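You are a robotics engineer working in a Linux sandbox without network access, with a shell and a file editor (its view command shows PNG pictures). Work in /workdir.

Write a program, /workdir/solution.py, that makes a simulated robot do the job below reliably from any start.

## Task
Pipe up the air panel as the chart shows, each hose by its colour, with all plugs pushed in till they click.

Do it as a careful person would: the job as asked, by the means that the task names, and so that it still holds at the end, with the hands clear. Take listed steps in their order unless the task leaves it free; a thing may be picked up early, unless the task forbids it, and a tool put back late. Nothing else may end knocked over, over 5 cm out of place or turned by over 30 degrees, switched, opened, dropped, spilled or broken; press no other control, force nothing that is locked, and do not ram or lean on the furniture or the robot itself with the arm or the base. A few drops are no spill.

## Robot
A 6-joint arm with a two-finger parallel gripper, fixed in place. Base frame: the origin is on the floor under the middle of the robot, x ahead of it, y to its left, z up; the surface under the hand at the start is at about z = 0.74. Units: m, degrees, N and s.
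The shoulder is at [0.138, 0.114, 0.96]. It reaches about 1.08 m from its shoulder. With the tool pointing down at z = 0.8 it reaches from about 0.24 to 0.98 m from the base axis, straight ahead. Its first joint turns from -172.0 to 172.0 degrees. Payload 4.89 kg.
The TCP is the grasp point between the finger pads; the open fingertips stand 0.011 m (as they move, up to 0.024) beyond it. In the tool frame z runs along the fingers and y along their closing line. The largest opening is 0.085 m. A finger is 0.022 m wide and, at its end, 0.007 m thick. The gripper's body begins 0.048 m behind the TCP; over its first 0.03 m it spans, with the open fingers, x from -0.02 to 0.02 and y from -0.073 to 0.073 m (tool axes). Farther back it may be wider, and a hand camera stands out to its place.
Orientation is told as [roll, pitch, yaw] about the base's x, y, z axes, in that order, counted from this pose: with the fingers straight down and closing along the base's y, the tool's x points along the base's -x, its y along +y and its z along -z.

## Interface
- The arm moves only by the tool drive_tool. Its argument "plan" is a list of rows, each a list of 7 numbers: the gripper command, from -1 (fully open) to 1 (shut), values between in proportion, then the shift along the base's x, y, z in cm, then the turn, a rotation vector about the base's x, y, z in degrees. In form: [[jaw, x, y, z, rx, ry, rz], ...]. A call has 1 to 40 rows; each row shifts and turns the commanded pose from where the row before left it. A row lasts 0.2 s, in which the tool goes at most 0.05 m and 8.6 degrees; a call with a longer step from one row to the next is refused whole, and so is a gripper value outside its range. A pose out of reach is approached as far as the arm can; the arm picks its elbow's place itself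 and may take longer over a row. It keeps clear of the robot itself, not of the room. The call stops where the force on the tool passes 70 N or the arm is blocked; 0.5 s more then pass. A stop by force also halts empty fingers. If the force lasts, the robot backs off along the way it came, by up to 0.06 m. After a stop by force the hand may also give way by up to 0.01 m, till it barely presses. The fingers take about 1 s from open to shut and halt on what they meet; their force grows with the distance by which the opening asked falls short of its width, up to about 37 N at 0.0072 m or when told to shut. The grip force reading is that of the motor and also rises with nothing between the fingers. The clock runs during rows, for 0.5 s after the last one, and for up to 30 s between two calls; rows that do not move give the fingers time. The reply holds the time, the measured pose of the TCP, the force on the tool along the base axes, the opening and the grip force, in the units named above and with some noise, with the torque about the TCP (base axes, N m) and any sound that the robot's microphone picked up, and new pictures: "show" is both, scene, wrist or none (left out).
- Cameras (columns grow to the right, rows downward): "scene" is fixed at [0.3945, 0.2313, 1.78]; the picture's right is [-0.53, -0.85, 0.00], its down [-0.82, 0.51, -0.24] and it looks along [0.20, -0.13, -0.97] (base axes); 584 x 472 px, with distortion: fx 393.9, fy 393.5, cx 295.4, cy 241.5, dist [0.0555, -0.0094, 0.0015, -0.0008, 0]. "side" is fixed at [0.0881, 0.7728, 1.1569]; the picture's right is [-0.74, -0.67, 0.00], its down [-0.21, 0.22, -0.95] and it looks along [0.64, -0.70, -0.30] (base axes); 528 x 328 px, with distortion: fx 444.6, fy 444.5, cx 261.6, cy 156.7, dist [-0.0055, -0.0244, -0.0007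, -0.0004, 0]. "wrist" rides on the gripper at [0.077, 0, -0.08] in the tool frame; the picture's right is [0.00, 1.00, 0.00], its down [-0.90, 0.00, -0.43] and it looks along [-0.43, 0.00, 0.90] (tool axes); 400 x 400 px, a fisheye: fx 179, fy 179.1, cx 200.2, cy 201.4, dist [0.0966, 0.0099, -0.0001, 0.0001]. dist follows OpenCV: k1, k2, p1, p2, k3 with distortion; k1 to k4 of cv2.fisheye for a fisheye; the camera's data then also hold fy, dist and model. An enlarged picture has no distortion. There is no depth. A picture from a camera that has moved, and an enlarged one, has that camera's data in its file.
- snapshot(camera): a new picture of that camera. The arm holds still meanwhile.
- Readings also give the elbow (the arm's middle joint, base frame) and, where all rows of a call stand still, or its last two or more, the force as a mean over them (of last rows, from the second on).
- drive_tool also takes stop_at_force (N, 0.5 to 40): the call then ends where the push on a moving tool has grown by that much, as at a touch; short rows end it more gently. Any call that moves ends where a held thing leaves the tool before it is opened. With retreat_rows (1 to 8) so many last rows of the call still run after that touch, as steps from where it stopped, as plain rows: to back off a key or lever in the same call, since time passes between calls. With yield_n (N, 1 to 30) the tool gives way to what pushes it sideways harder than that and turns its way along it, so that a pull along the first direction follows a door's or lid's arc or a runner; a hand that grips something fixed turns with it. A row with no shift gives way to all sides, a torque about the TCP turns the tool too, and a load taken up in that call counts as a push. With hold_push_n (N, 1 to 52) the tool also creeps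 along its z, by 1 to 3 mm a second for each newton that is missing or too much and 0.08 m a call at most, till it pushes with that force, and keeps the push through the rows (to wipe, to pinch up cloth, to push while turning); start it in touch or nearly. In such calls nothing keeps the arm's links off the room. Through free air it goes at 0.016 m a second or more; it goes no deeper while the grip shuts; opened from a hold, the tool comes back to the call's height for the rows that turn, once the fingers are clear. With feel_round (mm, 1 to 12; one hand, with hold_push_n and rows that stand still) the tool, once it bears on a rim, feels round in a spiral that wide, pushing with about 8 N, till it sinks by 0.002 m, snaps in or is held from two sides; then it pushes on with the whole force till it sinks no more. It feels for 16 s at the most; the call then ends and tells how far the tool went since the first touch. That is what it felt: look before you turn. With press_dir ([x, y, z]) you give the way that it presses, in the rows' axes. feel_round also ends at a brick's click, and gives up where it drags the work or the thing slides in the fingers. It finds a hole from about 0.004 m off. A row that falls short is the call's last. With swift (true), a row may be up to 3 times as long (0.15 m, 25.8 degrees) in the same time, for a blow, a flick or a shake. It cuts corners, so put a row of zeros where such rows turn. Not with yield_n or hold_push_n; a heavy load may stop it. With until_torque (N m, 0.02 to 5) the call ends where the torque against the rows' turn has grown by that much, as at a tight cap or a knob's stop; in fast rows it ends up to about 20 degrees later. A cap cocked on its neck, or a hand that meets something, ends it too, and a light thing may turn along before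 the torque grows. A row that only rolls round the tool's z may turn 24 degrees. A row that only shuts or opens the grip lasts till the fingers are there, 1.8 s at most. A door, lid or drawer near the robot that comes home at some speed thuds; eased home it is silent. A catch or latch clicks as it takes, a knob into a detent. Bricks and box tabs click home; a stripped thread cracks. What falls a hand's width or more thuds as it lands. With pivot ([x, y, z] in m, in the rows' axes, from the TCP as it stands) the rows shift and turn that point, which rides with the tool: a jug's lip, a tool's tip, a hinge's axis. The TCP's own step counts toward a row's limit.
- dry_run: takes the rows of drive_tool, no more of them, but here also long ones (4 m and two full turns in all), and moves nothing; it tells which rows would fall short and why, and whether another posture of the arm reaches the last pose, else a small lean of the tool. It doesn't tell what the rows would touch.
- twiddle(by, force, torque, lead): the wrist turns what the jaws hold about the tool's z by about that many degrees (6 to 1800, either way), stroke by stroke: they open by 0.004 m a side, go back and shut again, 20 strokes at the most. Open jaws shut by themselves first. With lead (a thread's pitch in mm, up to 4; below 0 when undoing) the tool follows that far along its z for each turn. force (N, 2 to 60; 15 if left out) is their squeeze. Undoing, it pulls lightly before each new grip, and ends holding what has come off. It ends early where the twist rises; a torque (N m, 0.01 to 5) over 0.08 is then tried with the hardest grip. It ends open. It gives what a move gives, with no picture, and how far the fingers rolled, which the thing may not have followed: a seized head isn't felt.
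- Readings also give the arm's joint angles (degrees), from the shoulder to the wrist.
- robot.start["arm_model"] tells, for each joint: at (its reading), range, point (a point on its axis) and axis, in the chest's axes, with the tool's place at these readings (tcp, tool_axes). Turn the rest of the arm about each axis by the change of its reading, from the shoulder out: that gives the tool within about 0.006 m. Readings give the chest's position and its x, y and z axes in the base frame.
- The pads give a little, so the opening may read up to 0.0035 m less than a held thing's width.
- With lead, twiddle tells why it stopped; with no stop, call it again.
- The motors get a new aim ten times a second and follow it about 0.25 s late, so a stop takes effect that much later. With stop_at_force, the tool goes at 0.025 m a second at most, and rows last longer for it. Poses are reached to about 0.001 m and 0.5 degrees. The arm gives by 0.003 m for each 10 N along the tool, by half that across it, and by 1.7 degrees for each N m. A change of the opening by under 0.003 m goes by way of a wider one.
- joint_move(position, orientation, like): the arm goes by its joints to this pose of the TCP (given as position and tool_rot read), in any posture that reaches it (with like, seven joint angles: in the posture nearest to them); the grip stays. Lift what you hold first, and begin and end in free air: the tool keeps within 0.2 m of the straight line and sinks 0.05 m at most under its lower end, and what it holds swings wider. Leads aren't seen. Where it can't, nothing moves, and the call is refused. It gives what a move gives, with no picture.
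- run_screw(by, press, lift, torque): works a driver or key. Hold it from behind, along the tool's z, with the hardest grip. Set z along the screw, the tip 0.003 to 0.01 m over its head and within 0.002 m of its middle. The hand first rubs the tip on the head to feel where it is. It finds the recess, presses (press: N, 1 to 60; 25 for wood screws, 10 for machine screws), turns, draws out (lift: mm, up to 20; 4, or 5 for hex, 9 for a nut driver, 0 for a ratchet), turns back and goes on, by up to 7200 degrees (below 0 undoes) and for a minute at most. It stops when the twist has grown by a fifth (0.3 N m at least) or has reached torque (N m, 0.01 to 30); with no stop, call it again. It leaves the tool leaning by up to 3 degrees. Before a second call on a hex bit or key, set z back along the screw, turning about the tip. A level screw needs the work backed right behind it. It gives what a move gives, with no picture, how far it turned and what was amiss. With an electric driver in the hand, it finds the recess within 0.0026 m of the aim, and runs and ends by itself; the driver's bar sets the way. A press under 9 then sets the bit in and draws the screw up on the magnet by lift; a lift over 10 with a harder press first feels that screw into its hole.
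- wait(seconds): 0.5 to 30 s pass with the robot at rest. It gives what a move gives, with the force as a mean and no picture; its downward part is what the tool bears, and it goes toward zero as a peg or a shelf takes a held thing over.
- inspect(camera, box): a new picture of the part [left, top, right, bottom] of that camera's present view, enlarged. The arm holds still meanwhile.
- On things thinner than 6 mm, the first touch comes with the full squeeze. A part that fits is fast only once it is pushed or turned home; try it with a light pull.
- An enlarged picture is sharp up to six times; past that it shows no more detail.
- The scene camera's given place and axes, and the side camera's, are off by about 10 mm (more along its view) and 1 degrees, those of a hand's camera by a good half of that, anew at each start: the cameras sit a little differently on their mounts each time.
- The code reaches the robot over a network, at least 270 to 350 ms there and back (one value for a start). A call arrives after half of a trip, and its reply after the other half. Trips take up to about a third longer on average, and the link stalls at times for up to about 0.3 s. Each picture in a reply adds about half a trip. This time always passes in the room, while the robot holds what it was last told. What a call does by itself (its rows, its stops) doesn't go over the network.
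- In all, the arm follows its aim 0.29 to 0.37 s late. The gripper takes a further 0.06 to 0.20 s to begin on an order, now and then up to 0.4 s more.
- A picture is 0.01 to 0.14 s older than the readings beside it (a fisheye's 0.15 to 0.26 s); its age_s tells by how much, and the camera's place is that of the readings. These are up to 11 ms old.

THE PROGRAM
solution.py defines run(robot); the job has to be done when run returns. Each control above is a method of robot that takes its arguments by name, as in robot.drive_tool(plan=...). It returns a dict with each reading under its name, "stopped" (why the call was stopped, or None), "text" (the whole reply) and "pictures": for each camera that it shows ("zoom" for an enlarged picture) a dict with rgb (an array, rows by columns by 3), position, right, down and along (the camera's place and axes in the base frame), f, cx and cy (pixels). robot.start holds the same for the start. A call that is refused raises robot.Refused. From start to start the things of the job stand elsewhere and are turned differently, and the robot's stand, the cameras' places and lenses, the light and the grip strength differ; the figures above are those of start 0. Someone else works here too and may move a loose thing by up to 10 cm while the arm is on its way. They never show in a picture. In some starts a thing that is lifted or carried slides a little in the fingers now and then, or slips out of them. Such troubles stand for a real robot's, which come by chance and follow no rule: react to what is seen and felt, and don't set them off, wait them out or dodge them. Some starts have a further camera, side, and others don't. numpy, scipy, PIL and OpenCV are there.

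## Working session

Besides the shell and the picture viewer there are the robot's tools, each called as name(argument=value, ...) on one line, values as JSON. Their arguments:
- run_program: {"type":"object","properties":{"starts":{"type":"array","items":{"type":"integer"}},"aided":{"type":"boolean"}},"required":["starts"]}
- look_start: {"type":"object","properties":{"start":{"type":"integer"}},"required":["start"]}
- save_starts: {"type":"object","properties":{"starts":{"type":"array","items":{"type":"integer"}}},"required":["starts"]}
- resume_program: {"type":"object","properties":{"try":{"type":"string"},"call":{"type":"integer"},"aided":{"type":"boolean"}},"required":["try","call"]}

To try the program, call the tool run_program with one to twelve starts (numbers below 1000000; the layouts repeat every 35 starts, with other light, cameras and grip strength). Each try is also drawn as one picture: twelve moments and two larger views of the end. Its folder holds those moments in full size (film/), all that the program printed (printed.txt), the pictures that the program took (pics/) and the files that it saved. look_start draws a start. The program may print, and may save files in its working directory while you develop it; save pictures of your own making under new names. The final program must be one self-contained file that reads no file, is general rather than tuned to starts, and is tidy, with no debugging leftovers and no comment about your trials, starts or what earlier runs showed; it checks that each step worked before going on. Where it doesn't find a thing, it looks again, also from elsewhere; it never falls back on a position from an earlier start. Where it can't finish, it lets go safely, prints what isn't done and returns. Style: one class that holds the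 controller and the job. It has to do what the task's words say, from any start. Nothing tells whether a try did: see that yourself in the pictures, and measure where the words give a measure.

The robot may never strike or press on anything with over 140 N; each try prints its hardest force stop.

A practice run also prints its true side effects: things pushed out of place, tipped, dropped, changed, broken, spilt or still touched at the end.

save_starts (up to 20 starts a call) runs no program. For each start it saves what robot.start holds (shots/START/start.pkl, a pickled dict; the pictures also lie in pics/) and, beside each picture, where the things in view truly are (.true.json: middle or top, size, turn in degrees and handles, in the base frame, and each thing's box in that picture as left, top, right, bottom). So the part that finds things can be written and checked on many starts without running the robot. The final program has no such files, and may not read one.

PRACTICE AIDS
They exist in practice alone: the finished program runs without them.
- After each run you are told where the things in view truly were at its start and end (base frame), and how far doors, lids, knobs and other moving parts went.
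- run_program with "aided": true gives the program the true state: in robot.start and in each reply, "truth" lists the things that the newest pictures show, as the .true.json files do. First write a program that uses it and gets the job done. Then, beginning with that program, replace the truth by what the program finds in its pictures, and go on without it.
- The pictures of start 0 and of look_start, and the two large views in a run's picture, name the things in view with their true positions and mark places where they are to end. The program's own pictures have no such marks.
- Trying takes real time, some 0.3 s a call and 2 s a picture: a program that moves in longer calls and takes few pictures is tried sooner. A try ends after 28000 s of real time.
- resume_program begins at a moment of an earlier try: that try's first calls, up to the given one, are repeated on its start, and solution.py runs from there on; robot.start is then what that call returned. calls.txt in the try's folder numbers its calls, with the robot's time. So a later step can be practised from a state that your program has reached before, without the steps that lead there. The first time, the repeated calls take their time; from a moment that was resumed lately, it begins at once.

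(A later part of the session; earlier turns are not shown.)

View /tmp/survey.png

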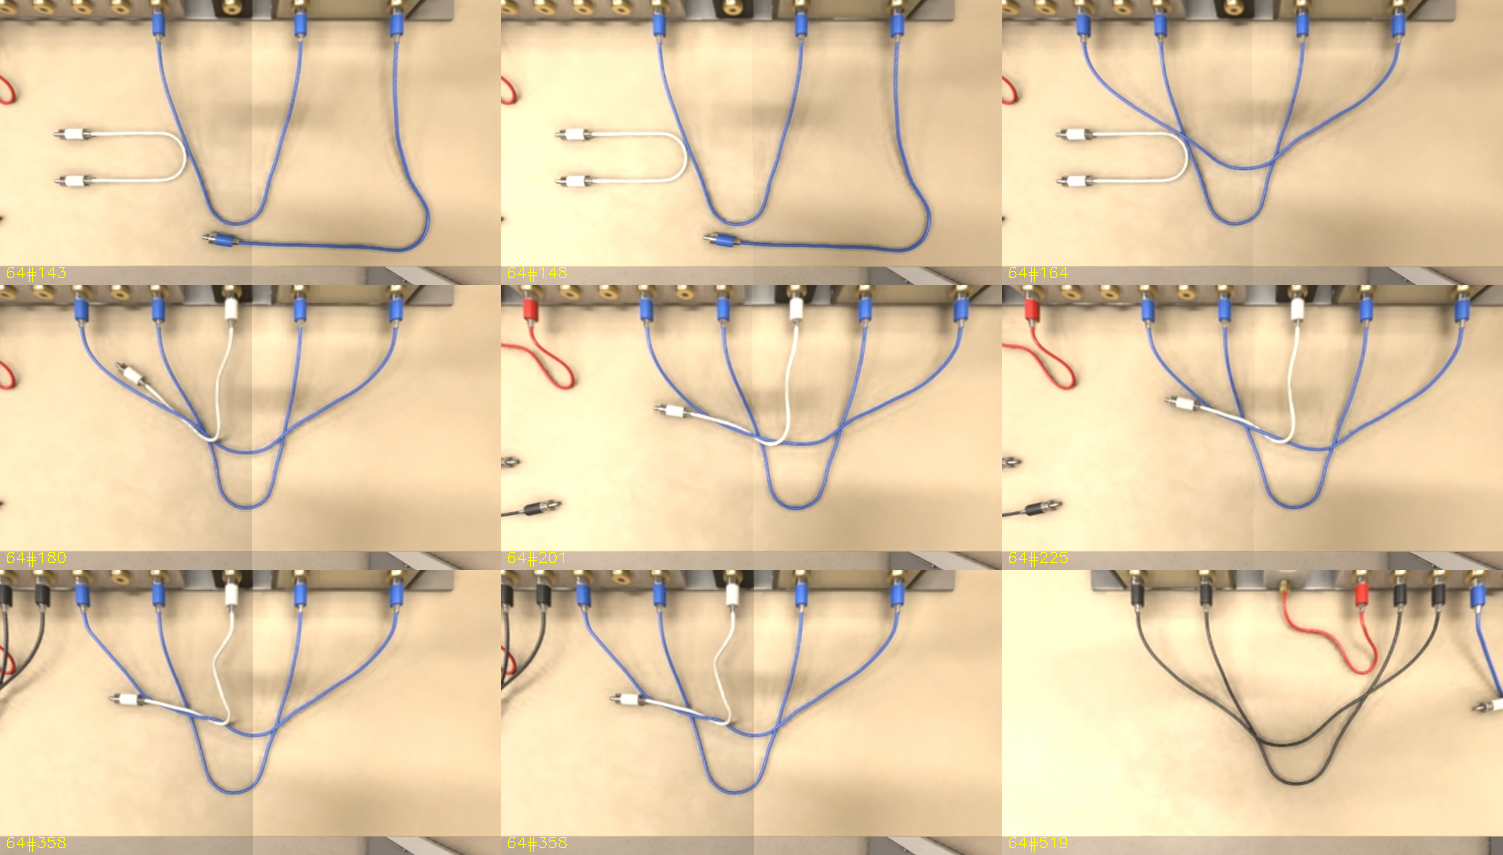

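View /tmp/hover.png

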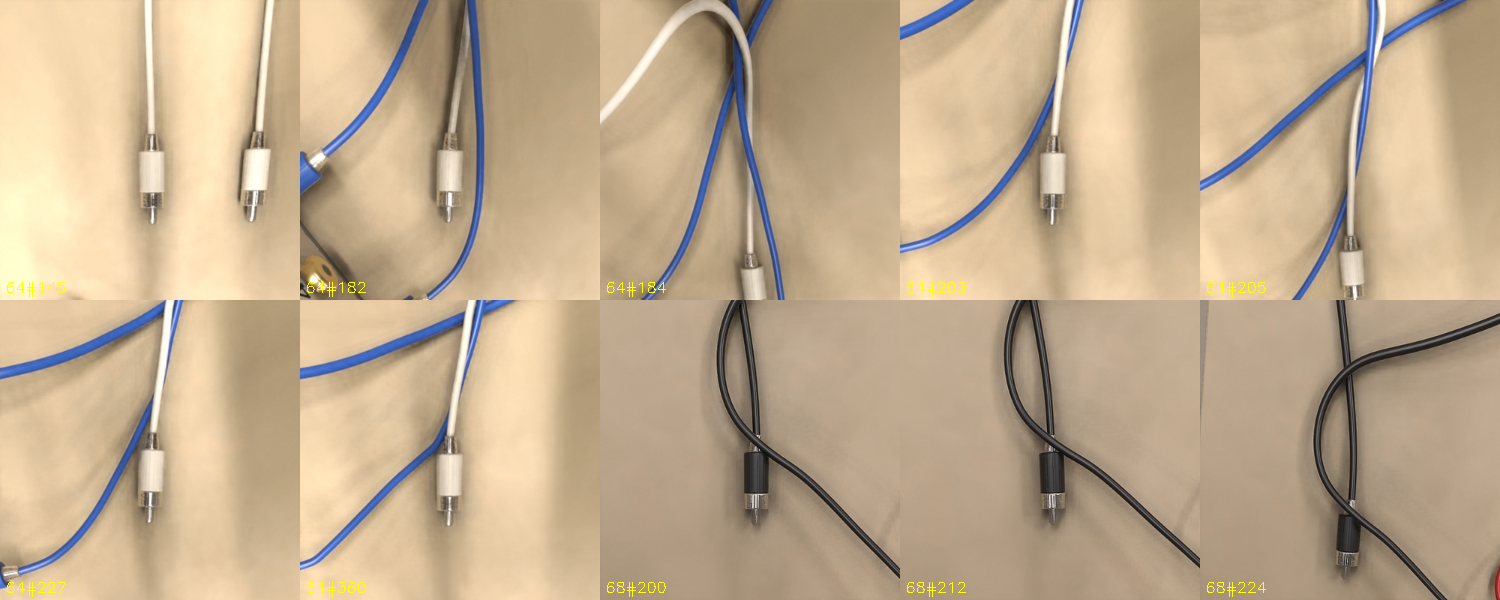

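```bash
cd /workdir/dev && wc -l main.py && sed -n 1,420p main.py
```

```text
993 main.py
"""Pipes up the air panel: finds the sockets, traces the hoses and plugs them in."""
from collections import namedtuple

import cv2
import numpy as np
from scipy import ndimage
from scipy.optimize import least_squares, linear_sum_assignment
from scipy.spatial.transform import Rotation

# The panel frame has its origin on the table under the mouth of port P, x into
# the sockets, y along the row of sockets and z up. Lengths are in metres.
PORTS = {"STOP OUT": 0.245, "STOP IN": 0.170, "P": 0.0, "1": -0.042, "2": -0.084,
         "3": -0.126, "4": -0.168, "5": -0.210, "VAC": -0.290, "LIFT UP": -0.365,
         "LIFT DOWN": -0.470}
PORT_HEIGHT = 0.040
AIR_OUTLET = np.array([-0.003, 0.082, 0.02])
TABLE_EDGE = -0.29
TABLE_HEIGHT = 0.74
# A wall stands to the right of the table; the forearm clears it with the wrist left of this.
RIGHT_LIMIT = -0.54

# The chart: each hose from left to right. The red one comes fixed to the AIR unit.
CHART = {"red": [("AIR", "P")],
         "black": [("STOP OUT", "2"), ("STOP IN", "1")],
         "blue": [("3", "LIFT DOWN"), ("5", "LIFT UP")],
         "white": [("4", "VAC")]}
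HOSE_LENGTH = {"red": 0.25, "black": 0.458, "blue": 0.458, "white": 0.26}
COLOURS = {port: colour for colour, hoses in CHART.items() for hose in hoses for port in hose}
# The long spans are closed last, so that they do not come to lie over loose plugs.
Half = namedtuple("Half", "middle ports")
LEFT = Half(0.12, ["STOP IN", "STOP OUT", "P", "1", "2"])
RIGHT = Half(-0.31, ["LIFT UP", "LIFT DOWN", "VAC", "4", "5", "3"])
STAGES = [(LEFT, LEFT.ports[:3])] + 4 * [(RIGHT, RIGHT.ports), (LEFT, LEFT.ports)]

# A plug, measured from the middle of its sleeve.
PLUG_RADIUS, SLEEVE_LENGTH = 0.007, 0.021
COLLAR, NOSE, TAIL = 0.0185, 0.028, 0.019
# How it looks from above: a layer, a stretch along it and one across it (mm), and a weight.
PLUG_PATTERN = [("own", (-8, 8), (-5, 5), 0.1), ("any", (-8, 8), (-5, 5), 0.375),
                ("own", (-8, 8), (-11, -9), -0.08), ("own", (-8, 8), (9, 11), -0.08),
                ("own", (-15, -13), (-5, 5), -0.22), ("metal", (13, 23), (-1, 1), 0.28),
                ("hose", (-28, -22), (0, 0), 0.19), ("hose", (-42, -30), (0, 0), 0.125),
                ("hose", (32, 40), (0, 0), -0.04)]
# For a plug in a port: the mix of red, green and blue that shows its sleeve, and where that begins.
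SLEEVES = {"red": ((1, -1, 0), 0.008), "black": ((0, -1, 0), 0.008),
           "blue": ((-1, 0, 1), 0.008), "white": ((0, 1, 0), 0.0068)}

FINGERS_DOWN = np.diag([-1.0, 1.0, -1.0])
CAMERA_IN_TOOL = np.array([0.077, 0.0, -0.08])
FINGERTIP = 0.0244
FULL_OPENING, PLUG_OPENING, HOSE_OPENING = 0.085, 0.021, 0.011
# The arm: where its first two axes meet, the links of its wrist and the length of the rest.
SHOULDER = np.array([0.06, 0.0, 0.96])
WRIST_ASIDE, WRIST_AHEAD, WRIST_TO_TCP, ARM_LENGTH = 0.134, 0.1, 0.242, 0.817
CARRY_HEIGHT = 0.068
X, Y, Z = np.eye(3)
CELL = 0.001
HOSE_STEP = 0.004

Plug = namedtuple("Plug", "colour centre heading score")
Way = namedtuple("Way", "cost points headings")
Grip = namedtuple("Grip", "shift depth pitch roll")
LooseEnd = namedtuple("LooseEnd", "plug way anchor goals")


class PanelPiper:
    """The controller of the arm and the job it does."""

    def __init__(self, robot):
        self.robot = robot
        self.reply = robot.start
        self.origin = np.zeros(3)
        self.heading = 0.0
        self.camera_error = np.zeros(6)
        self.jaw = -1.0
        self.aim, self.angles = np.zeros(3), np.zeros(3)
        self.adopt_pose()
        self.lens = robot.start["pictures"]["wrist"]
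        self.lens_axes = self.camera_axes(self.lens) @ self.rotation(self.angles)
        self.reading_bias = (self.aim + self.rotation(self.angles) @ CAMERA_IN_TOOL
                             - self.lens["position"])
        self.seated = {"AIR"}
        self.pairings = {}
        self.mishaps = []
        self.leans = {}
        self.outline = self.hand_outline()

    # ---------------------------------------------------------------- frames

    @staticmethod
    def rotation(angles):
        """The tool's axes, as columns, for [pitch, roll, yaw] in degrees, turned in that order."""
        return Rotation.from_euler("yxz", angles, degrees=True).as_matrix() @ FINGERS_DOWN

    @staticmethod
    def spin(degrees):
        return Rotation.from_euler("z", degrees, degrees=True).as_matrix()

    def to_base(self, points):
        return np.asarray(points) @ self.spin(self.heading).T + self.origin

    def to_panel(self, points):
        return (np.asarray(points) - self.origin) @ self.spin(self.heading)

    @staticmethod
    def mouth(port):
        return np.array([0.0, PORTS[port], PORT_HEIGHT])

    # ---------------------------------------------------------------- motion

    def tcp(self):
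        """The measured place of the TCP in the panel frame."""
        return self.to_panel(self.reply["position"] - self.reading_bias)

    def measured_angles(self):
        angles = Rotation.from_euler("xyz", self.reply["tool_rot"], degrees=True).as_euler("yxz", degrees=True)
        return angles - 360 * np.round((angles - self.angles) / 360)

    def adopt_pose(self):
        """Takes the measured pose as the commanded one."""
        self.aim, self.angles = np.array(self.reply["position"], float), self.measured_angles()

    def path(self, poses, step):
        """The commanded (place, angles) in the base frame, from now through these poses."""
        path = [(self.aim, self.angles)]
        for place, lean in poses:
            start, goal = path[-1], (self.to_base(place) + self.reading_bias, np.add(lean, self.heading * Z))
            count = int(max(np.linalg.norm(goal[0] - start[0]) / step, np.abs(goal[1] - start[1]).sum() / 8)) + 1
            path += zip(*(np.linspace(a, b, count + 1)[1:] for a, b in zip(start, goal)))
        return path

    def rows(self, path):
        return [[self.jaw, *(100 * (after[0] - before[0])).tolist(),
                 *Rotation.from_matrix(self.rotation(after[1]) @ self.rotation(before[1]).T)
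                 .as_rotvec(degrees=True).tolist()] for before, after in zip(path, path[1:])]

    def swing(self, wrist):
        """The angle of the arm's first joint with the wrist at a place."""
        ahead, left, _ = self.to_base(wrist) - SHOULDER
        return np.degrees(np.arctan2(left, ahead) - np.arcsin(WRIST_ASIDE / np.hypot(ahead, left))) - self.heading

    def reaches(self, pose, spare=0.01):
        """Whether the arm is long enough for a pose."""
        wrist = self.withdrawn(pose, WRIST_TO_TCP)[0]
        aside = self.spin(self.swing(wrist)) @ Y
        back = np.cross(aside, pose[0] - wrist)
        span = wrist - self.to_panel(SHOULDER) - WRIST_ASIDE * aside + WRIST_AHEAD * back / np.linalg.norm(back)
        return np.linalg.norm(span) < ARM_LENGTH - spare

    def move(self, *poses, step=0.04, **options):
        """Goes through the poses and comes to rest; False if the arm stopped or fell short."""
        path = self.path(poses, step)
        path += path[-1:] * 2
        for first in range(0, len(path) - 1, 40):
            part = path[first:first + 41]
            self.reply = self.robot.drive_tool(plan=self.rows(part), **options)
            self.aim, self.angles = part[-1]
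            if "on the row's line" in self.reply["text"]:
                places, angles = (ndimage.zoom(np.array(values), (20, 1), order=1) for values in zip(*part))
                nearest = np.linalg.norm(places - self.reply["position"], axis=1).argmin()
                self.aim, self.angles = places[nearest], angles[nearest]
                return False
            if self.reply["stopped"] or np.linalg.norm(self.reply["position"] - self.aim) > 0.006:
                self.adopt_pose()
                return False
        print("   d", np.round(1000 * (self.reply["position"] - self.aim), 1), np.round(self.measured_angles() - self.angles, 1))  #DEV
        # What the commanded pose has drifted by is taken out bit by bit.
        self.aim = self.aim + 0.35 * (self.reply["position"] - self.aim)
        self.angles = self.angles + 0.35 * (self.measured_angles() - self.angles)
        return True

    def withdrawn(self, pose, distance):
        """The pose that lies this far back along the fingers."""
        return pose[0] - distance * self.rotation(pose[1])[:, 2], pose[1]

    def present_pose(self):
        return self.to_panel(self.aim - self.reading_bias), self.angles - self.heading * Z

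    def set_opening(self, width):
        self.jaw = 1.0 - 2.0 * width / FULL_OPENING
        self.reply = self.robot.drive_tool(plan=[[self.jaw, 0, 0, 0, 0, 0, 0]])

    # --------------------------------------------------------------- cameras

    @staticmethod
    def camera_axes(picture):
        return np.array([picture["right"], picture["down"], picture["along"]], float)

    def corrected(self, picture, error):
        """A picture of the hand camera with the error of its mount taken out."""
        axes = self.camera_axes(picture)
        right, down, along = Rotation.from_rotvec(error[3:]).as_matrix().T @ axes
        return dict(picture, position=picture["position"] + error[:3] @ axes,
                    right=right, down=down, along=along)

    def project(self, picture, points):
        """Pixels at which a picture shows points of the panel frame."""
        seen = (self.to_base(points) - picture["position"]) @ self.camera_axes(picture).T
        depth = np.maximum(seen[..., 2:], 1e-6)
        flat = seen[..., :2] / depth
        radius = np.linalg.norm(flat, axis=-1, keepdims=True) + 1e-12
        if picture.get("model") == "fisheye":
            angle = np.arctan(radius)
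            flat = flat / radius * angle * np.polyval([*picture["dist"][::-1], 1.0], angle ** 2)
        elif picture.get("model") == "radial":
            flat = flat * np.polyval([picture["dist"][1], picture["dist"][0], 1.0],
                                     np.minimum(radius, 1.5) ** 2)
        return flat * [picture["f"], picture.get("fy", picture["f"])] + [picture["cx"], picture["cy"]]

    def rectify(self, pictures, grid):
        """The colours that the pictures show at a grid of points; NaN where unseen."""
        image = np.full(grid.shape, np.nan, np.float32)
        best = np.zeros(grid.shape[:2])
        for picture in pictures:
            pixels = self.project(picture, grid).astype(np.float32)
            size = np.array(picture["rgb"].shape[1::-1]) - 1
            inside = np.minimum(pixels, size - pixels).min(axis=-1)
            colours = cv2.remap(picture["rgb"], pixels[..., 0], pixels[..., 1], cv2.INTER_LINEAR)
            better = inside > best
            image[better], best[better] = colours[better], inside[better]
        return image

    @staticmethod
    def grid(centre, down, across, half_down, half_across, cell):
        """Points of a rectangle, as rows by columns by 3."""
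        rows, columns = (np.arange(-round(half / cell), round(half / cell) + 1) * cell
                         for half in (half_down, half_across))
        return centre + rows[:, None, None] * down + columns[None, :, None] * across

    def zoom(self, points):
        """An enlarged picture of the hand camera that covers these points, as it is given."""
        tool = self.rotation(self.measured_angles())
        right, down, along = self.lens_axes @ tool.T
        place = self.reply["position"] - self.reading_bias + tool @ CAMERA_IN_TOOL
        view = dict(self.lens, position=place, right=right, down=down, along=along)
        pixels = self.project(self.corrected(view, self.camera_error), points).reshape(-1, 2)
        size = np.array(self.lens["rgb"].shape[1::-1])
        low = np.clip(pixels.min(axis=0), 0, size - 30)
        high = np.clip(pixels.max(axis=0), low + 30, size)
        box = [int(value) for value in (*low, *high)]
        return self.robot.inspect(camera="wrist", box=box)["pictures"]["zoom"]

    def look(self, points):
        return self.corrected(self.zoom(points), self.camera_error)

    def place_camera(self, place, angles):
        """Brings the hand camera to a place, or as near to it as the arm reaches with ease."""
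        place = np.maximum(place - self.rotation(angles) @ CAMERA_IN_TOOL, [-np.inf, RIGHT_LIMIT, 0])
        inward = (self.to_panel(SHOULDER) - place) * [1, 1, 0]
        while not self.reaches((place, angles), 0.02):
            place = place + 0.01 * inward
        return self.move((place, angles))

    # ------------------------------------------------------------- the panel

    def match_sockets(self, pictures, centre, reach, turns, cell):
        """Sets the panel frame to where the row of brass sockets shows best.

        Returns how many of the sockets show there.
        """
        grid = self.grid(np.array([*centre[:2], PORT_HEIGHT]), X, Y, *reach, cell)
        image = self.rectify(pictures, grid)
        red, green, blue = np.moveaxis(np.nan_to_num(image) + 8, -1, 0)
        warmth = np.log(np.minimum(red, green) / blue)
        warmth = np.maximum(warmth, np.median(warmth[red > 8]))
        brass = (ndimage.gaussian_filter(warmth, 0.004 / cell)
                 - ndimage.gaussian_filter(warmth, 0.012 / cell))
        brass = np.tanh(brass / 0.08).astype(np.float32)
        along = np.array(list(PORTS.values()))
        best = (-np.inf,)
        for turn in turns:
            offsets = np.outer(along, self.spin(turn)[:2, 1]) / cell
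            shifted = [cv2.warpAffine(brass, np.array([[1, 0, -column], [0, 1, -row]]),
                                      brass.shape[::-1]) for row, column in offsets]
            total = sum(shifted)
            peak = np.unravel_index(np.argmax(total), total.shape)
            if total[peak] > best[0]:
                best = (total[peak], grid[peak], turn, sum(s[peak] > 0.25 for s in shifted))
        _, place, turn, count = best
        self.origin = self.to_base(place - PORT_HEIGHT * Z)
        self.heading += turn
        return count

    def find_bores(self, picture, reach):
        """Pixels of the bores that show near where they are expected, by port."""
        cell = 0.0004
        radius = np.linalg.norm(self.grid(np.zeros(3), Z, Y, 0.0068, 0.0068, cell), axis=-1)
        template = np.clip((radius - 0.0030) / 0.0008 + 0.5, 0, 1).astype(np.float32)
        disc = (radius < 0.0068).astype(np.float32)
        found = {}
        for port in PORTS:
            grid = self.grid(self.mouth(port), Z, Y, reach + 0.007, reach + 0.007, cell)
            image = self.rectify([picture], grid)
            if np.isnan(image[tuple(np.array(grid.shape[:2]) // 2)]).any():
                continue
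            shade = np.nan_to_num(image[..., 0] - 0.5 * image[..., 2])
            match = np.nan_to_num(cv2.matchTemplate(shade, template, cv2.TM_CCOEFF_NORMED, mask=disc),
                                  posinf=0)
            match[ndimage.maximum_filter(np.isnan(image[..., 0]), len(disc))
                  [len(disc) // 2:, len(disc) // 2:][:len(match), :len(match)]] = 0
            if match.max() < 0.8:
                continue
            weight = np.maximum(match - 0.85 * match.max(), 0)
            row, column = np.array(ndimage.center_of_mass(weight)) + len(disc) // 2
            found[port] = self.project(picture, grid[0, 0] + cell * (row * Z + column * Y))
        return found

    def adjust(self, sightings):
        """Fits the panel frame and the camera's mount to the bores seen; gives the miss in pixels."""
        def misses(values):
            self.camera_error, self.origin, self.heading = values[:6], values[6:9], np.degrees(values[9])
            errors = [self.project(self.corrected(picture, self.camera_error), self.mouth(port)) - pixel
                      for picture, bores in sightings for port, pixel in bores.items()]
            return np.r_[np.ravel(errors), values[:3] / 0.02, values[3:6] / 0.03]

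        guess = np.r_[self.camera_error, self.origin, np.radians(self.heading)]
        fit = least_squares(misses, guess, x_scale=1e-3, loss="soft_l1", f_scale=0.5)
        return float(np.percentile(np.abs(misses(fit.x)[:-6]), 90))

    def calibrate(self):
        """Measures the panel from near by, and with it the hand camera's own place."""
        pictures = []
        for middle in (0.17, -0.11, -0.38):
            target = np.array([0.0, middle, PORT_HEIGHT])
            self.place_camera(target + [-0.23, 0, 0.15], [-35, 0, 0])
            pictures.append(self.zoom([target - 0.14 * Y, target + 0.14 * Y]))
        views = [self.corrected(picture, self.camera_error) for picture in pictures]
        if self.match_sockets(views, -0.11 * Y, (0.08, 0.46), np.arange(-4, 4.1, 0.25), 0.001) < 9:
            return False
        sightings = [(picture, self.find_bores(view, 0.012)) for picture, view in zip(pictures, views)]
        if sum(len(bores) for _, bores in sightings) < 8:
            return False
        self.adjust(sightings)
        target = np.array([0.0, -0.105, PORT_HEIGHT])
        for offset, angles in (([-0.14, 0.0, 0.11], [0, 0, 0]),
                               ([-0.16, -0.06, 0.13], [-25, 0, 35]),
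                               ([-0.16, 0.07, 0.13], [-30, -30, -20]),
                               ([-0.16, 0.06, 0.13], [-25, 0, -55]),
                               ([-0.16, -0.07, 0.13], [-30, 30, 20])):
            self.place_camera(target + offset, angles)
            picture = self.zoom([target - 0.085 * Y, target + 0.085 * Y])
            sightings.append((picture, self.find_bores(self.corrected(picture, self.camera_error), 0.012)))
            miss = self.adjust(sightings)
        print("calib", [len(b) for _, b in sightings], round(miss, 2), np.round(self.camera_error * 1000, 1), np.round(self.origin, 4), round(self.heading, 2))  #DEV
        return miss < 1.0 and sum(bool(bores) for _, bores in sightings) >= 6

    def find_panel(self):
        """Looks for the panel with the fixed camera, then with the hand camera from several places."""
        for side in (None, 0.2, -0.1, 0.45):
            self.origin, self.heading = TABLE_HEIGHT * Z, 0.0
            self.camera_error = np.zeros(6)
            if side is None:
                picture = self.robot.start["pictures"]["scene"]
            else:
                self.place_camera(np.array([0.45, side, 0.38]), [-20, 0, 0])
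                picture = self.robot.snapshot(camera="wrist")["pictures"]["wrist"]
            count = self.match_sockets([picture], 0.7 * X, (0.5, 0.9), np.arange(-45, 45.1, 0.75), 0.003)
            if count >= 8 and self.calibrate():
                return True
        return False

    # ------------------------------------------------------- plugs and hoses

    @staticmethod
    def ramp(values, low, high):
        return np.clip((values - low) / (high - low), 0, 1)

    def against_table(self, picture):
        """The picture as logarithms of its colours over those of the table around."""
        rgb = picture["rgb"]
        height = self.to_panel(picture["position"])[2]
        shrink = min(1.0, height / picture["f"] / 0.0022)
        small = cv2.resize(rgb, None, fx=shrink, fy=shrink, interpolation=cv2.INTER_AREA)
        corners = [[x, y, 0] for x, y in ((TABLE_EDGE, -0.8), (TABLE_EDGE, 0.6), (-0.005, 0.6), (-0.005, -0.8))]
        outline = self.project(picture, np.linspace(corners, np.roll(corners, -1, axis=0), 20, axis=1))
        on_table = cv2.fillPoly(np.zeros(small.shape[:2], np.uint8),
                                [np.clip(shrink * outline, -1e4, 1e4).reshape(-1, 2).astype(np.int32)], 1)
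        padded, on_table = np.pad(small, ((15, 15), (15, 15), (0, 0))), np.pad(on_table, 15)
        # Black and white in turns leave a median as it is.
        padded[on_table == 0] = 255 * (np.indices(on_table.shape).sum(axis=0) % 2)[on_table == 0, None]
        table = cv2.resize(cv2.medianBlur(padded, 31)[15:-15, 15:-15], rgb.shape[1::-1])
        return dict(picture, rgb=np.log((rgb + np.float32(10)) / (table + np.float32(10))))

    def colour_maps(self, pictures, centre, half_x, half_y):
        """How much each cell of a level rectangle looks like each hose colour, from 0 to 1."""
        grid = self.grid(np.asarray(centre), X, Y, half_x, half_y, CELL)
        ratios = self.rectify([self.against_table(picture) for picture in pictures], grid)
        red, green, blue = np.moveaxis(np.nan_to_num(ratios), -1, 0)
        maps = {"red": self.ramp(red - (green + blue) / 2, 0.15, 0.6),
                "blue": self.ramp(blue - red, 0.3, 0.75)}
        plain = (1 - np.maximum(maps["red"], maps["blue"])) ** 2
        maps["white"] = plain * self.ramp(green, -0.05, 0.1) * self.ramp(blue - red, 0.04, 0.11)
        # Shadows keep the warm tint of the table; black and bare metal lack it.
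        darkness, grey = -(red + green + blue) / 3, ndimage.gaussian_filter(blue - red, 0.001 / CELL)
        maps["black"] = plain * self.ramp(darkness + 2 * grey, 0.45, 0.9) * self.ramp(darkness, 0.15, 0.35)
        return dict(maps, things=np.max(list(maps.values()), axis=0),
                    metal=plain * (1 - maps["black"]) * self.ramp(grey, 0.04, 0.12),
                    corner=grid[0, 0, :2], level=centre[2], eye=self.to_panel(pictures[0]["position"]))

    @staticmethod
    def sample(maps, layer, points):
        """Values of a layer of the maps at level points."""
        cells = np.moveaxis((points - maps["corner"]) / CELL, -1, 0)
        return ndimage.map_coordinates(layer, cells, order=1)

    @staticmethod
    def direction(heading):
        return np.stack([np.cos(np.radians(heading)), np.sin(np.radians(heading))], axis=-1)

    def patch(self, maps, layer, centres, headings, along, across):
        """Values of a layer on a rectangle that rides with a plug; its ranges are in millimetres."""
        ahead, aside = (0.001 * part.ravel() for part in np.meshgrid(
            np.arange(along[0], along[1] + 1, 2), np.arange(across[0], across[1] + 1, 2)))
        nose, left = (self.direction(np.asarray(headings) + turn)[..., None, :] for turn in (0, 90))
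        return self.sample(maps, layer, centres[..., None, :] + ahead[:, None] * nose
                           + aside[:, None] * left)

    def layers(self, maps, colour):
        """Where a colour shows, where it shows or may be covered, where its hose may run, and metal."""
        covered = np.max([maps[other] for other in ("red", "blue", "black") if other != colour], axis=0)
```

```bash
cd /workdir/dev && sed -n 420,760p main.py
```

```text
        covered = np.max([maps[other] for other in ("red", "blue", "black") if other != colour], axis=0)
        return {"own": maps[colour].copy(), "any": np.maximum(maps[colour], covered), "metal": maps["metal"],
                "hose": ndimage.maximum_filter(np.maximum(maps[colour], 0.5 * covered), 5)}

    def fit_plug(self, maps, layers, colour, centre, headings, reach, cell=CELL):
        """The plug that fits best near a place: a sleeve, metal at both ends, a hose behind."""
        centres = self.grid(centre[:2], X[:2], Y[:2], reach, reach, cell).reshape(-1, 1, 2)
        shares = [self.patch(maps, layers[layer], centres, headings, along, across).mean(axis=-1)
                  for layer, along, across, _ in PLUG_PATTERN]
        score = sum(share * part[-1] for share, part in zip(shares, PLUG_PATTERN)) * self.ramp(shares[0], 0.1, 0.35)
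        place, turn = np.unravel_index(np.argmax(score), score.shape)
        return Plug(colour, np.r_[centres[place, 0], maps["level"]], float(headings[turn]), score.max())

    def find_plugs(self, maps, colour, count):
        """Up to so many plugs of a colour that lie on the table, the clearest first."""
        plugs, layers = [], self.layers(maps, colour)
        places = maps["corner"] + CELL * np.moveaxis(np.indices(maps[colour].shape), 0, -1)
        for port in self.seated & set(PORTS):
            seat = np.linalg.norm(places - self.flatten(maps, self.mouth(port) - COLLAR * X), axis=-1) < 0.016
            layers["own"][seat] = layers["any"][seat] = 0
        rest = layers["own"] * (places[..., 0] < -0.004) * (places[..., 0] > TABLE_EDGE - 0.01)
        for _ in range(12):
            blobs = ndimage.gaussian_filter(rest, 0.004 / CELL)
            peak = np.unravel_index(blobs.argmax(), blobs.shape)
            if blobs[peak] < 0.45:
                break
            plug = self.fit_plug(maps, layers, colour, places[peak], np.arange(-180, 180, 10), 0.008, 0.002)
            plug = self.fit_plug(maps, layers, colour, plug.centre, plug.heading + np.arange(-8, 9, 2), 0.002)
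            along, across = np.moveaxis((places - plug.centre[:2]) @ self.spin(plug.heading)[:2, :2], -1, 0)
            sleeve = (abs(along) < 0.013) & (abs(across) < 0.0075)
            rest[sleeve | (np.linalg.norm(places - places[peak], axis=-1) < 0.005)] = 0
            if plug.score > 0.68 and plug.centre[0] > TABLE_EDGE - 0.002:
                plugs.append(plug)
                layers["own"][sleeve] = layers["any"][sleeve] = 0
        return sorted(plugs, key=lambda plug: 0.02 * self.mishaps_at(plug.centre) - plug.score)[:count]

    @staticmethod
    def flatten(maps, point):
        """Where a point shows in the maps."""
        ray = point - maps["eye"]
        return (maps["eye"] + ray * (maps["level"] - maps["eye"][2]) / ray[2])[:2]

    @staticmethod
    def stroke(maps, points, width):
        """A layer that is 1 along a line through these points, so many cells wide."""
        layer = np.zeros(maps["things"].shape, np.uint8)
        cells = np.round((points - maps["corner"]) / CELL).astype(np.int32)
        return cv2.polylines(layer, [cells[:, ::-1]], False, 1, width)

    def trace(self, maps, colour, plugs, first):
        """Follows the hose from one of the plugs, by a beam search.

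        Gives the cheapest way of the hose's length to each plug, and last the cheapest to
        anywhere, as (cost, points, headings).
        """
        hidden = np.max([maps[other] for other in CHART if other != colour], axis=0)
        shown = ndimage.gaussian_filter(np.maximum(maps[colour], 0.5 * hidden), 0.001 / CELL)
        on_hose = 1 - (1 - shown / np.maximum(ndimage.maximum_filter(shown, 5), 0.6)) ** 2
        noses = np.array([plug.heading for plug in plugs])
        tails = np.array([self.flatten(maps, plug.centre - TAIL * self.spin(plug.heading) @ X)
                          for plug in plugs])
        bends = np.array([0, -5, 5, -11, 11, -20, 20, -32, 32])
        places, headings, total = tails[[first]], noses[[first]] + 180.0, np.zeros(1)
        steps, best = [], [(np.inf, 0, 0)] * (len(plugs) + 1)
        for travelled in np.arange(HOSE_STEP, 1.1 * HOSE_LENGTH[colour], HOSE_STEP):
            headings = (headings[:, None] + bends).ravel()
            places = np.repeat(places, len(bends), axis=0) + HOSE_STEP * self.direction(headings)
            fit = np.maximum(self.sample(maps, on_hose, places), 0.95 * (places[:, 0] < TABLE_EDGE))
            total = (total[:, None] + (bends / 25) ** 2).ravel() + 2 * (1 - fit)
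            order = np.argsort(total)[:np.count_nonzero(total < total.min() + 14)]
            cells = np.c_[places[order] // 0.002, headings[order] % 360 // 8] @ [1e5, 1e2, 1]
            keep = order[np.sort(np.unique(cells, return_index=True)[1])[:1500]]
            places, headings, total = places[keep], headings[keep], total[keep]
            steps.append((places, headings, keep // len(bends)))
            misfit = (np.linalg.norm(places[:, None] - tails, axis=-1) / 0.003
                      + 3 * (1 - np.cos(np.radians(headings[:, None] - noses))))
            costs = (total[:, None] + np.pad(misfit, ((0, 0), (0, 1)))
                     + ((travelled - HOSE_LENGTH[colour]) / 0.015) ** 2)
            best = [min(old, (new.min(), len(steps), new.argmin())) for old, new in zip(best, costs.T)]
        ways = []
        for cost, count, index in best:
            way = []
            for places, headings, parents in steps[count - 1::-1]:
                way.insert(0, (*places[index], headings[index]))
                index = parents[index]
            ways.append(Way(min(cost, 35.0), np.array(way)[:, :2], np.array(way)[:, 2]))
        return ways

    def find_ends(self, maps, colour):
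        """The ends of the hoses of a colour, the port of each (or None) and the ways between them.

        A plug that does not show is taken to be where its hose runs to.
        """
        ports = [port for hose in CHART[colour] for port in hose if port in self.seated]
        ends = [Plug(colour, AIR_OUTLET + TAIL * X if port == "AIR" else self.mouth(port) - COLLAR * X, 0.0, 1.0)
                for port in ports]
        count = 2 * len(CHART[colour])
        ends += self.find_plugs(maps, colour, count - len(ends))
        while True:
            ways = [self.trace(maps, colour, ends, first) for first in range(len(ends))]
            if len(ends) in (0, count):
                return ends, ports + [None] * (len(ends) - len(ports)), ways
            nearest = [min((way for other, way in enumerate(row[:-1]) if other != end),
                           key=lambda way: way.cost, default=row[-1]) for end, row in enumerate(ways)]
            lonely = np.argmax([way.cost for way in nearest])
            rest = maps[colour]
            if len(ends) == 3:
                rest = rest * (1 - 0.5 * self.stroke(maps, min(nearest, key=lambda way: way.cost).points, 7))
            way = self.trace(dict(maps, **{colour: rest}), colour, ends, lonely)[-1]
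            centre = way.points[-1] + TAIL * self.direction(way.headings[-1])
            ends.append(Plug(colour, np.r_[centre, PLUG_RADIUS], way.headings[-1], 0.0))

    def pair_up(self, ends, ways):
        """The ways in which hoses may join these ends, as (cost, partner of each), the likeliest first.

        What earlier looks showed counts too, where the ends are known again.
        """
        if len(ends) == 2:
            return [(0.0, (1, 0))]
        costs = np.array([[way.cost for way in row[:-1]] for row in ways])
        costs = np.minimum(costs, costs.T)
        places = np.array([end.centre for end in ends])
        if ends[0].colour in self.pairings:
            earlier_places, earlier_costs = self.pairings[ends[0].colour]
            gaps = np.linalg.norm(places[:, None] - earlier_places, axis=-1)
            now, then = linear_sum_assignment(np.minimum(gaps, 0.04))
            if np.count_nonzero(gaps[now, then] > 0.02) <= 1:
                costs = costs + earlier_costs[np.ix_(then, then)]
        self.pairings[ends[0].colour] = (places, costs)
        return sorted((costs[range(4), partners].sum() / 2, partners)
                      for partners in ((1, 0, 3, 2), (2, 3, 0, 1), (3, 2, 1, 0)))

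    def note_move(self, plug, place):
        """Remembers where a plug was put, so that it is known again."""
        if plug.colour in self.pairings:
            places = self.pairings[plug.colour][0]
            places[np.linalg.norm(places - plug.centre, axis=1).argmin()] = place

    # -------------------------------------------------------------- gripping

    @staticmethod
    def hand_outline():
        """Points on the outside of the hand at its ready opening, in the tool frame."""
        heights = np.arange(0, 0.151, 0.005)
        wide = np.interp(heights, [0, 0.038, 0.05, 0.065, 0.085], [0.018, 0.025, 0.037, 0.054, 0.066])
        thick = np.interp(heights, [0.045, 0.05], [0.011, 0.02])
        points = [(a * x, b * y, height) for x, y, height in zip(thick, wide, heights)
                  for a in (-1, 0, 1) for b in (-1, -0.5, 0.5, 1)]
        points += [(x, y, 0.11) for x in (-0.06, 0.065, 0.098) for y in (-0.025, 0, 0.025)]
        return np.array(points) * [1, 1, -1] + FINGERTIP * Z

    def hand_fits(self, pose):
        """Whether the arm reaches a pose, clear of the wall, the panel and the plugs in it."""
        x, y, z = (pose[0] + self.outline @ self.rotation(pose[1]).T).T
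        hit = (x > 0) & (z < 0.007) | (x > 0.006) & (z < 0.082) | (x > 0.012) & (z < 0.12)
        for port, along in PORTS.items():
            front = -0.042 if port in self.seated else -0.003
            hit |= (x > front) & (np.hypot(y - along, z - PORT_HEIGHT) < 0.012)
        return (not hit.any() and self.withdrawn(pose, 0.2)[0][1] > RIGHT_LIMIT
                and self.reaches(pose) and self.reaches(self.withdrawn(pose, 0.07), 0.003))

    def holding_pose(self, centre, heading, grip):
        """The pose of the TCP at which the fingers have a plug in this grip."""
        angles = np.array([grip.pitch, grip.roll, heading], float)
        return self.withdrawn((centre + grip.shift * self.spin(heading) @ X, angles),
                              FINGERTIP - grip.depth)

    def wrist_heading(self, place, heading):
        """A heading, counted so that the wrist can turn to it at this place."""
        middle = self.swing(place)
        return middle + np.clip((heading - middle + 180) % 360 - 180, -168, 168)

    def clutter(self, maps, centre, heading, along, across):
        """The share that things take of a strip on either side of an axis; ranges in millimetres."""
        return max(self.ramp(self.patch(maps, maps["things"], centre[:2], heading, along, side), 0.5, 0.9).mean()
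                   for side in (across, (-across[1], -across[0])))

    def plan_grip(self, maps, plug, pitch):
        """A firm grip on a plug that lies on the table, with room for the hand; or None."""
        heading = self.wrist_heading(plug.centre, plug.heading)
        shifts = {shift: self.clutter(maps, plug.centre, heading, 1000 * shift + np.array([-11, 11]), (9, 15))
                  for shift in (-0.002, -0.005, 0.001)}
        for shift in sorted(shifts, key=shifts.get):
            if not plug.score or shifts[shift] > 0.025:
                break
            for roll in (0, 5, -5, 10, -10, 15, -15):
                tilt, lean = np.radians([abs(pitch), abs(roll)])
                depth = ((PLUG_RADIUS - 0.001 - 0.0125 * np.sin(lean)) / np.cos(lean)
                         - 0.011 * np.sin(tilt)) / np.cos(tilt)
                grip = Grip(shift, depth, pitch, roll)
                if depth > 0.002 and self.hand_fits(self.holding_pose(plug.centre, heading, grip)):
                    return grip
        return None

    def grip_as_taken(self, centre, heading, grip):
        """The grip that the fingers really have, from where the arm stood when they shut."""
        _, aside, along = self.rotation([grip.pitch, grip.roll, heading]).T
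        shift, behind, _ = np.linalg.solve(np.c_[self.spin(heading) @ X, -along, aside], self.tcp() - centre)
        return grip._replace(shift=shift, depth=FINGERTIP - behind)

    def holds(self, low, high):
        return self.jaw > 0.99 and low < self.reply["opening"] < high

    def holds_plug(self):
        return self.holds(0.0105, 0.0165)

    def let_go(self):
        """Opens the fingers and takes them up out of the way."""
        self.set_opening(PLUG_OPENING)
        self.move(self.withdrawn(self.present_pose(), 0.07))

    def look_closely(self, place, heading):
        """Colour maps round a place on the table, seen from straight above."""
        self.place_camera(np.r_[place[:2], 0.24], [0, 0, self.wrist_heading(place, heading)])
        picture = self.look([place + self.spin(heading) @ [ahead, aside, 0]
                             for ahead in (-0.07, 0.07) for aside in (-0.07, 0.07)])
        keep('hover', self, pictures=[picture], place=place, plug_heading=heading)  #DEV
        return self.colour_maps([picture], place, 0.08, 0.08)

    def take(self, pose, opening):
        """Lowers the open fingers to a pose and, if they get there, shuts them."""
        above = self.withdrawn(pose, 0.07)
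        self.set_opening(opening)
        if self.move((above[0] + 0.03 * Z, above[1]), above):
            self.move(pose, step=0.005, stop_at_force=7)
            if self.tcp()[2] < pose[0][2] + 0.0025:
                self.set_opening(0)

    def mishaps_at(self, place):
        """How often something was tried in vain at this place."""
        return sum(np.linalg.norm(place[:2] - other[:2]) < 0.012 for other in self.mishaps)

    # ------------------------------------------------- moving plugs into the open

    def plan_hose_grip(self, maps, way):
        """The best hold on a hose, close behind its plug, as (index, spot, heading, grip); or None."""
        options = []
        for index in range(2, len(way.points) - 10):
            spot = np.r_[way.points[index], 0]
            heading = min((self.wrist_heading(spot, way.headings[index] + flip) for flip in (0, 180)), key=abs)
            clutter = self.clutter(maps, spot, heading, (-10, 10), (5, 11))
            if spot[0] < TABLE_EDGE + 0.015 or clutter > 0.25:
                continue
            cost = index * HOSE_STEP + clutter + 0.06 * self.mishaps_at(spot)
            # Only next to the plug does the hose lie high enough for fingers that lean sideways.
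            for roll in (0, 10, -10, 20, -20) if index < 5 else (0,):
                for pitch in (0, 12, -12, 22, -22) if abs(roll) < 20 else (0,):
                    raised = 0.012 * np.sin(np.radians([abs(pitch), abs(roll)])).sum() + 0.0002
                    options.append((cost + 0.001 * (abs(pitch) + abs(roll)),
                                    (index, spot, heading, Grip(0, -raised, pitch, roll))))
        holds = (hold for _, hold in sorted(options, key=lambda option: option[0]))
        return next((hold for hold in holds if self.hand_fits(self.holding_pose(*hold[1:]))), None)

    def plan_landing(self, maps, end, distance, index, spot, heading, grip):
        """Where to take that hold, for the plug to lie in the open at a distance from the panel; or None."""
        plug = end.plug
        source = np.r_[max(plug.centre[0], TABLE_EDGE), plug.centre[1]]
        lead = np.linalg.norm(source - spot[:2]) + source[0] - plug.centre[0]
        goals = self.grid(spot[:2], X[:2], Y[:2], 0.2, 0.2, 0.01).reshape(-1, 2)
        span = np.linalg.norm(source - goals, axis=1)
        # A short end of hose carries the plug along stiffly, a long one tows it.
        limp = self.ramp(lead, 0.05, 0.15)
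        landing = goals + (limp * lead * (source - goals) / np.maximum(span, 1e-6)[:, None]
                           + (1 - limp) * (plug.centre[:2] - spot[:2]))
        nose = NOSE * self.direction(plug.heading)
        own = self.stroke(maps, np.r_[[plug.centre[:2] + nose], end.way.points[:index + 10]], 17)
        room = ndimage.distance_transform_edt(maps["things"] * (1 - own) < 0.5) * CELL
        travel = np.linalg.norm(goals - spot[:2], axis=1)
        merit = (sum(np.minimum(self.sample(maps, room, place), wanted)
                     for place, wanted in ((landing, 0.035), (landing + nose, 0.02), (goals, 0.015)))
                 - 0.1 * travel - np.maximum(0.03 - travel, 0) - limp * np.maximum(lead + 0.04 - span, 0)
                 - 0.25 * np.maximum(landing[:, 0] + distance, 0) - np.maximum(landing[:, 0] + 0.08, 0)
                 - 2 * np.maximum(TABLE_EDGE + 0.05 - np.minimum(landing[:, 0], goals[:, 0] + 0.02), 0))
        if end.anchor is not None:
            slack = (len(end.way.points) - index) * HOSE_STEP - 0.05
            merit -= 5 * np.maximum(np.linalg.norm(goals - end.anchor[:2] + TAIL * X[:2], axis=1) - slack, 0)
        for best in np.argsort(-merit)[:300]:
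            if self.hand_fits(self.holding_pose(np.r_[goals[best], 0], heading, grip)):
                print("tug", index, spot.round(3), round(heading), grip[2:], "->", goals[best].round(3), "plug to", landing[best].round(3), merit[best].round(3))  #DEV
                return np.r_[goals[best], 0]
        return None

    def clear_plug(self, maps, end, distance):
        """Moves a plug by its hose into the open, if possible at least so far from the panel."""
        hold = self.plan_hose_grip(maps, end.way)
        goal = hold and self.plan_landing(maps, end, distance, *hold)
        if goal is None:
            return
        index, spot, heading, grip = hold
        self.mishaps.append(spot)
        close = self.look_closely(spot + PLUG_RADIUS * Z, heading)
        aside = np.arange(-0.01, 0.0101, 0.0005)
        spots = spot + np.outer(aside, self.spin(heading) @ Y)
        shown = self.patch(close, close[end.plug.colour], spots[:, :2], heading, (-6, 6), (-2, 2)).mean(axis=-1)
        if shown.max() < 0.4:
            return
        places = [spots[np.argmax(shown - 30 * abs(aside))]]
        self.take(self.holding_pose(places[0], heading, grip), HOSE_OPENING)
        if self.holds(0.0005, 0.008):
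            # A plug that may lie under a hose is drawn out before it is lifted.
            behind = places[0] + 0.05 * self.spin(end.way.headings[index]) @ X
            if (self.clutter(maps, end.plug.centre, end.plug.heading, (-26, 30), (9, 13)) > 0.02
                    and behind[0] > TABLE_EDGE + 0.02 and self.hand_fits(self.holding_pose(behind, heading, grip))):
                places.append(behind)
            route = [place + 0.004 * Z for place in places] + [places[-1] + 0.03 * Z, goal + 0.03 * Z, goal + 0.004 * Z]
            if self.move(*(self.holding_pose(place, heading, grip) for place in route), step=0.01, stop_at_force=5):
                self.note_move(end.plug, end.plug.centre + goal - spot)
        self.let_go()

    # ----------------------------------------------------------- plugging in

    def lean_for(self, port):
        """The least (pitch, roll) at which the arm reaches a port with room to spare."""
        side = 1 if self.to_base(self.mouth(port))[1] > 0 else -1
        for pitch, roll in ((0, 0), (0, 15), (0, 28), (-10, 28), (-18, 32)):
            grip = Grip(0, 0.004, pitch, side * roll)
            if self.reaches(self.holding_pose(self.mouth(port), 0, grip), 0.005):
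                break
        return pitch, side * roll

    def peek(self, tag, grip, **data):  #DEV
        centre = self.tcp() + self.rotation(self.measured_angles() - self.heading * Z) @ [0, 0, FINGERTIP - grip.depth]  #DEV
        tool = self.rotation(self.measured_angles() - self.heading * Z)  #DEV
        picture = self.look([centre + tool @ [a, b, 0] for a in (-0.05, 0.03) for b in (-0.02, 0.02)])  #DEV
        keep(tag, self, pictures=[picture], grip=tuple(grip), tcp=self.tcp(), tool=tool, truth=self.robot.truth, **data)  #DEV

    def plug_in(self, port, grip):
        """Pushes the plug in the hand into a port; True once it has clicked."""
        def pose(back, up=0.0):
            return self.holding_pose(self.mouth(port) - back * X + up * Z, 0, grip)

        for up in (0, 0.0035, -0.0035):
            ready = pose(NOSE + 0.012, up)
            self.move(ready, step=0.005, stop_at_force=17)
            self.peek('hand', grip, port=port, up=up)  #DEV
            if not self.holds_plug():
                return False
            trim = (ready[0] - self.tcp()) * [0, 1, 1]
            self.move(*((pose(back, up)[0] + trim, ready[1]) for back in (NOSE + 0.008, COLLAR - 0.009)),
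                      step=0.002, stop_at_force=17)
            if "snap" in str(self.reply.get("heard")):
```

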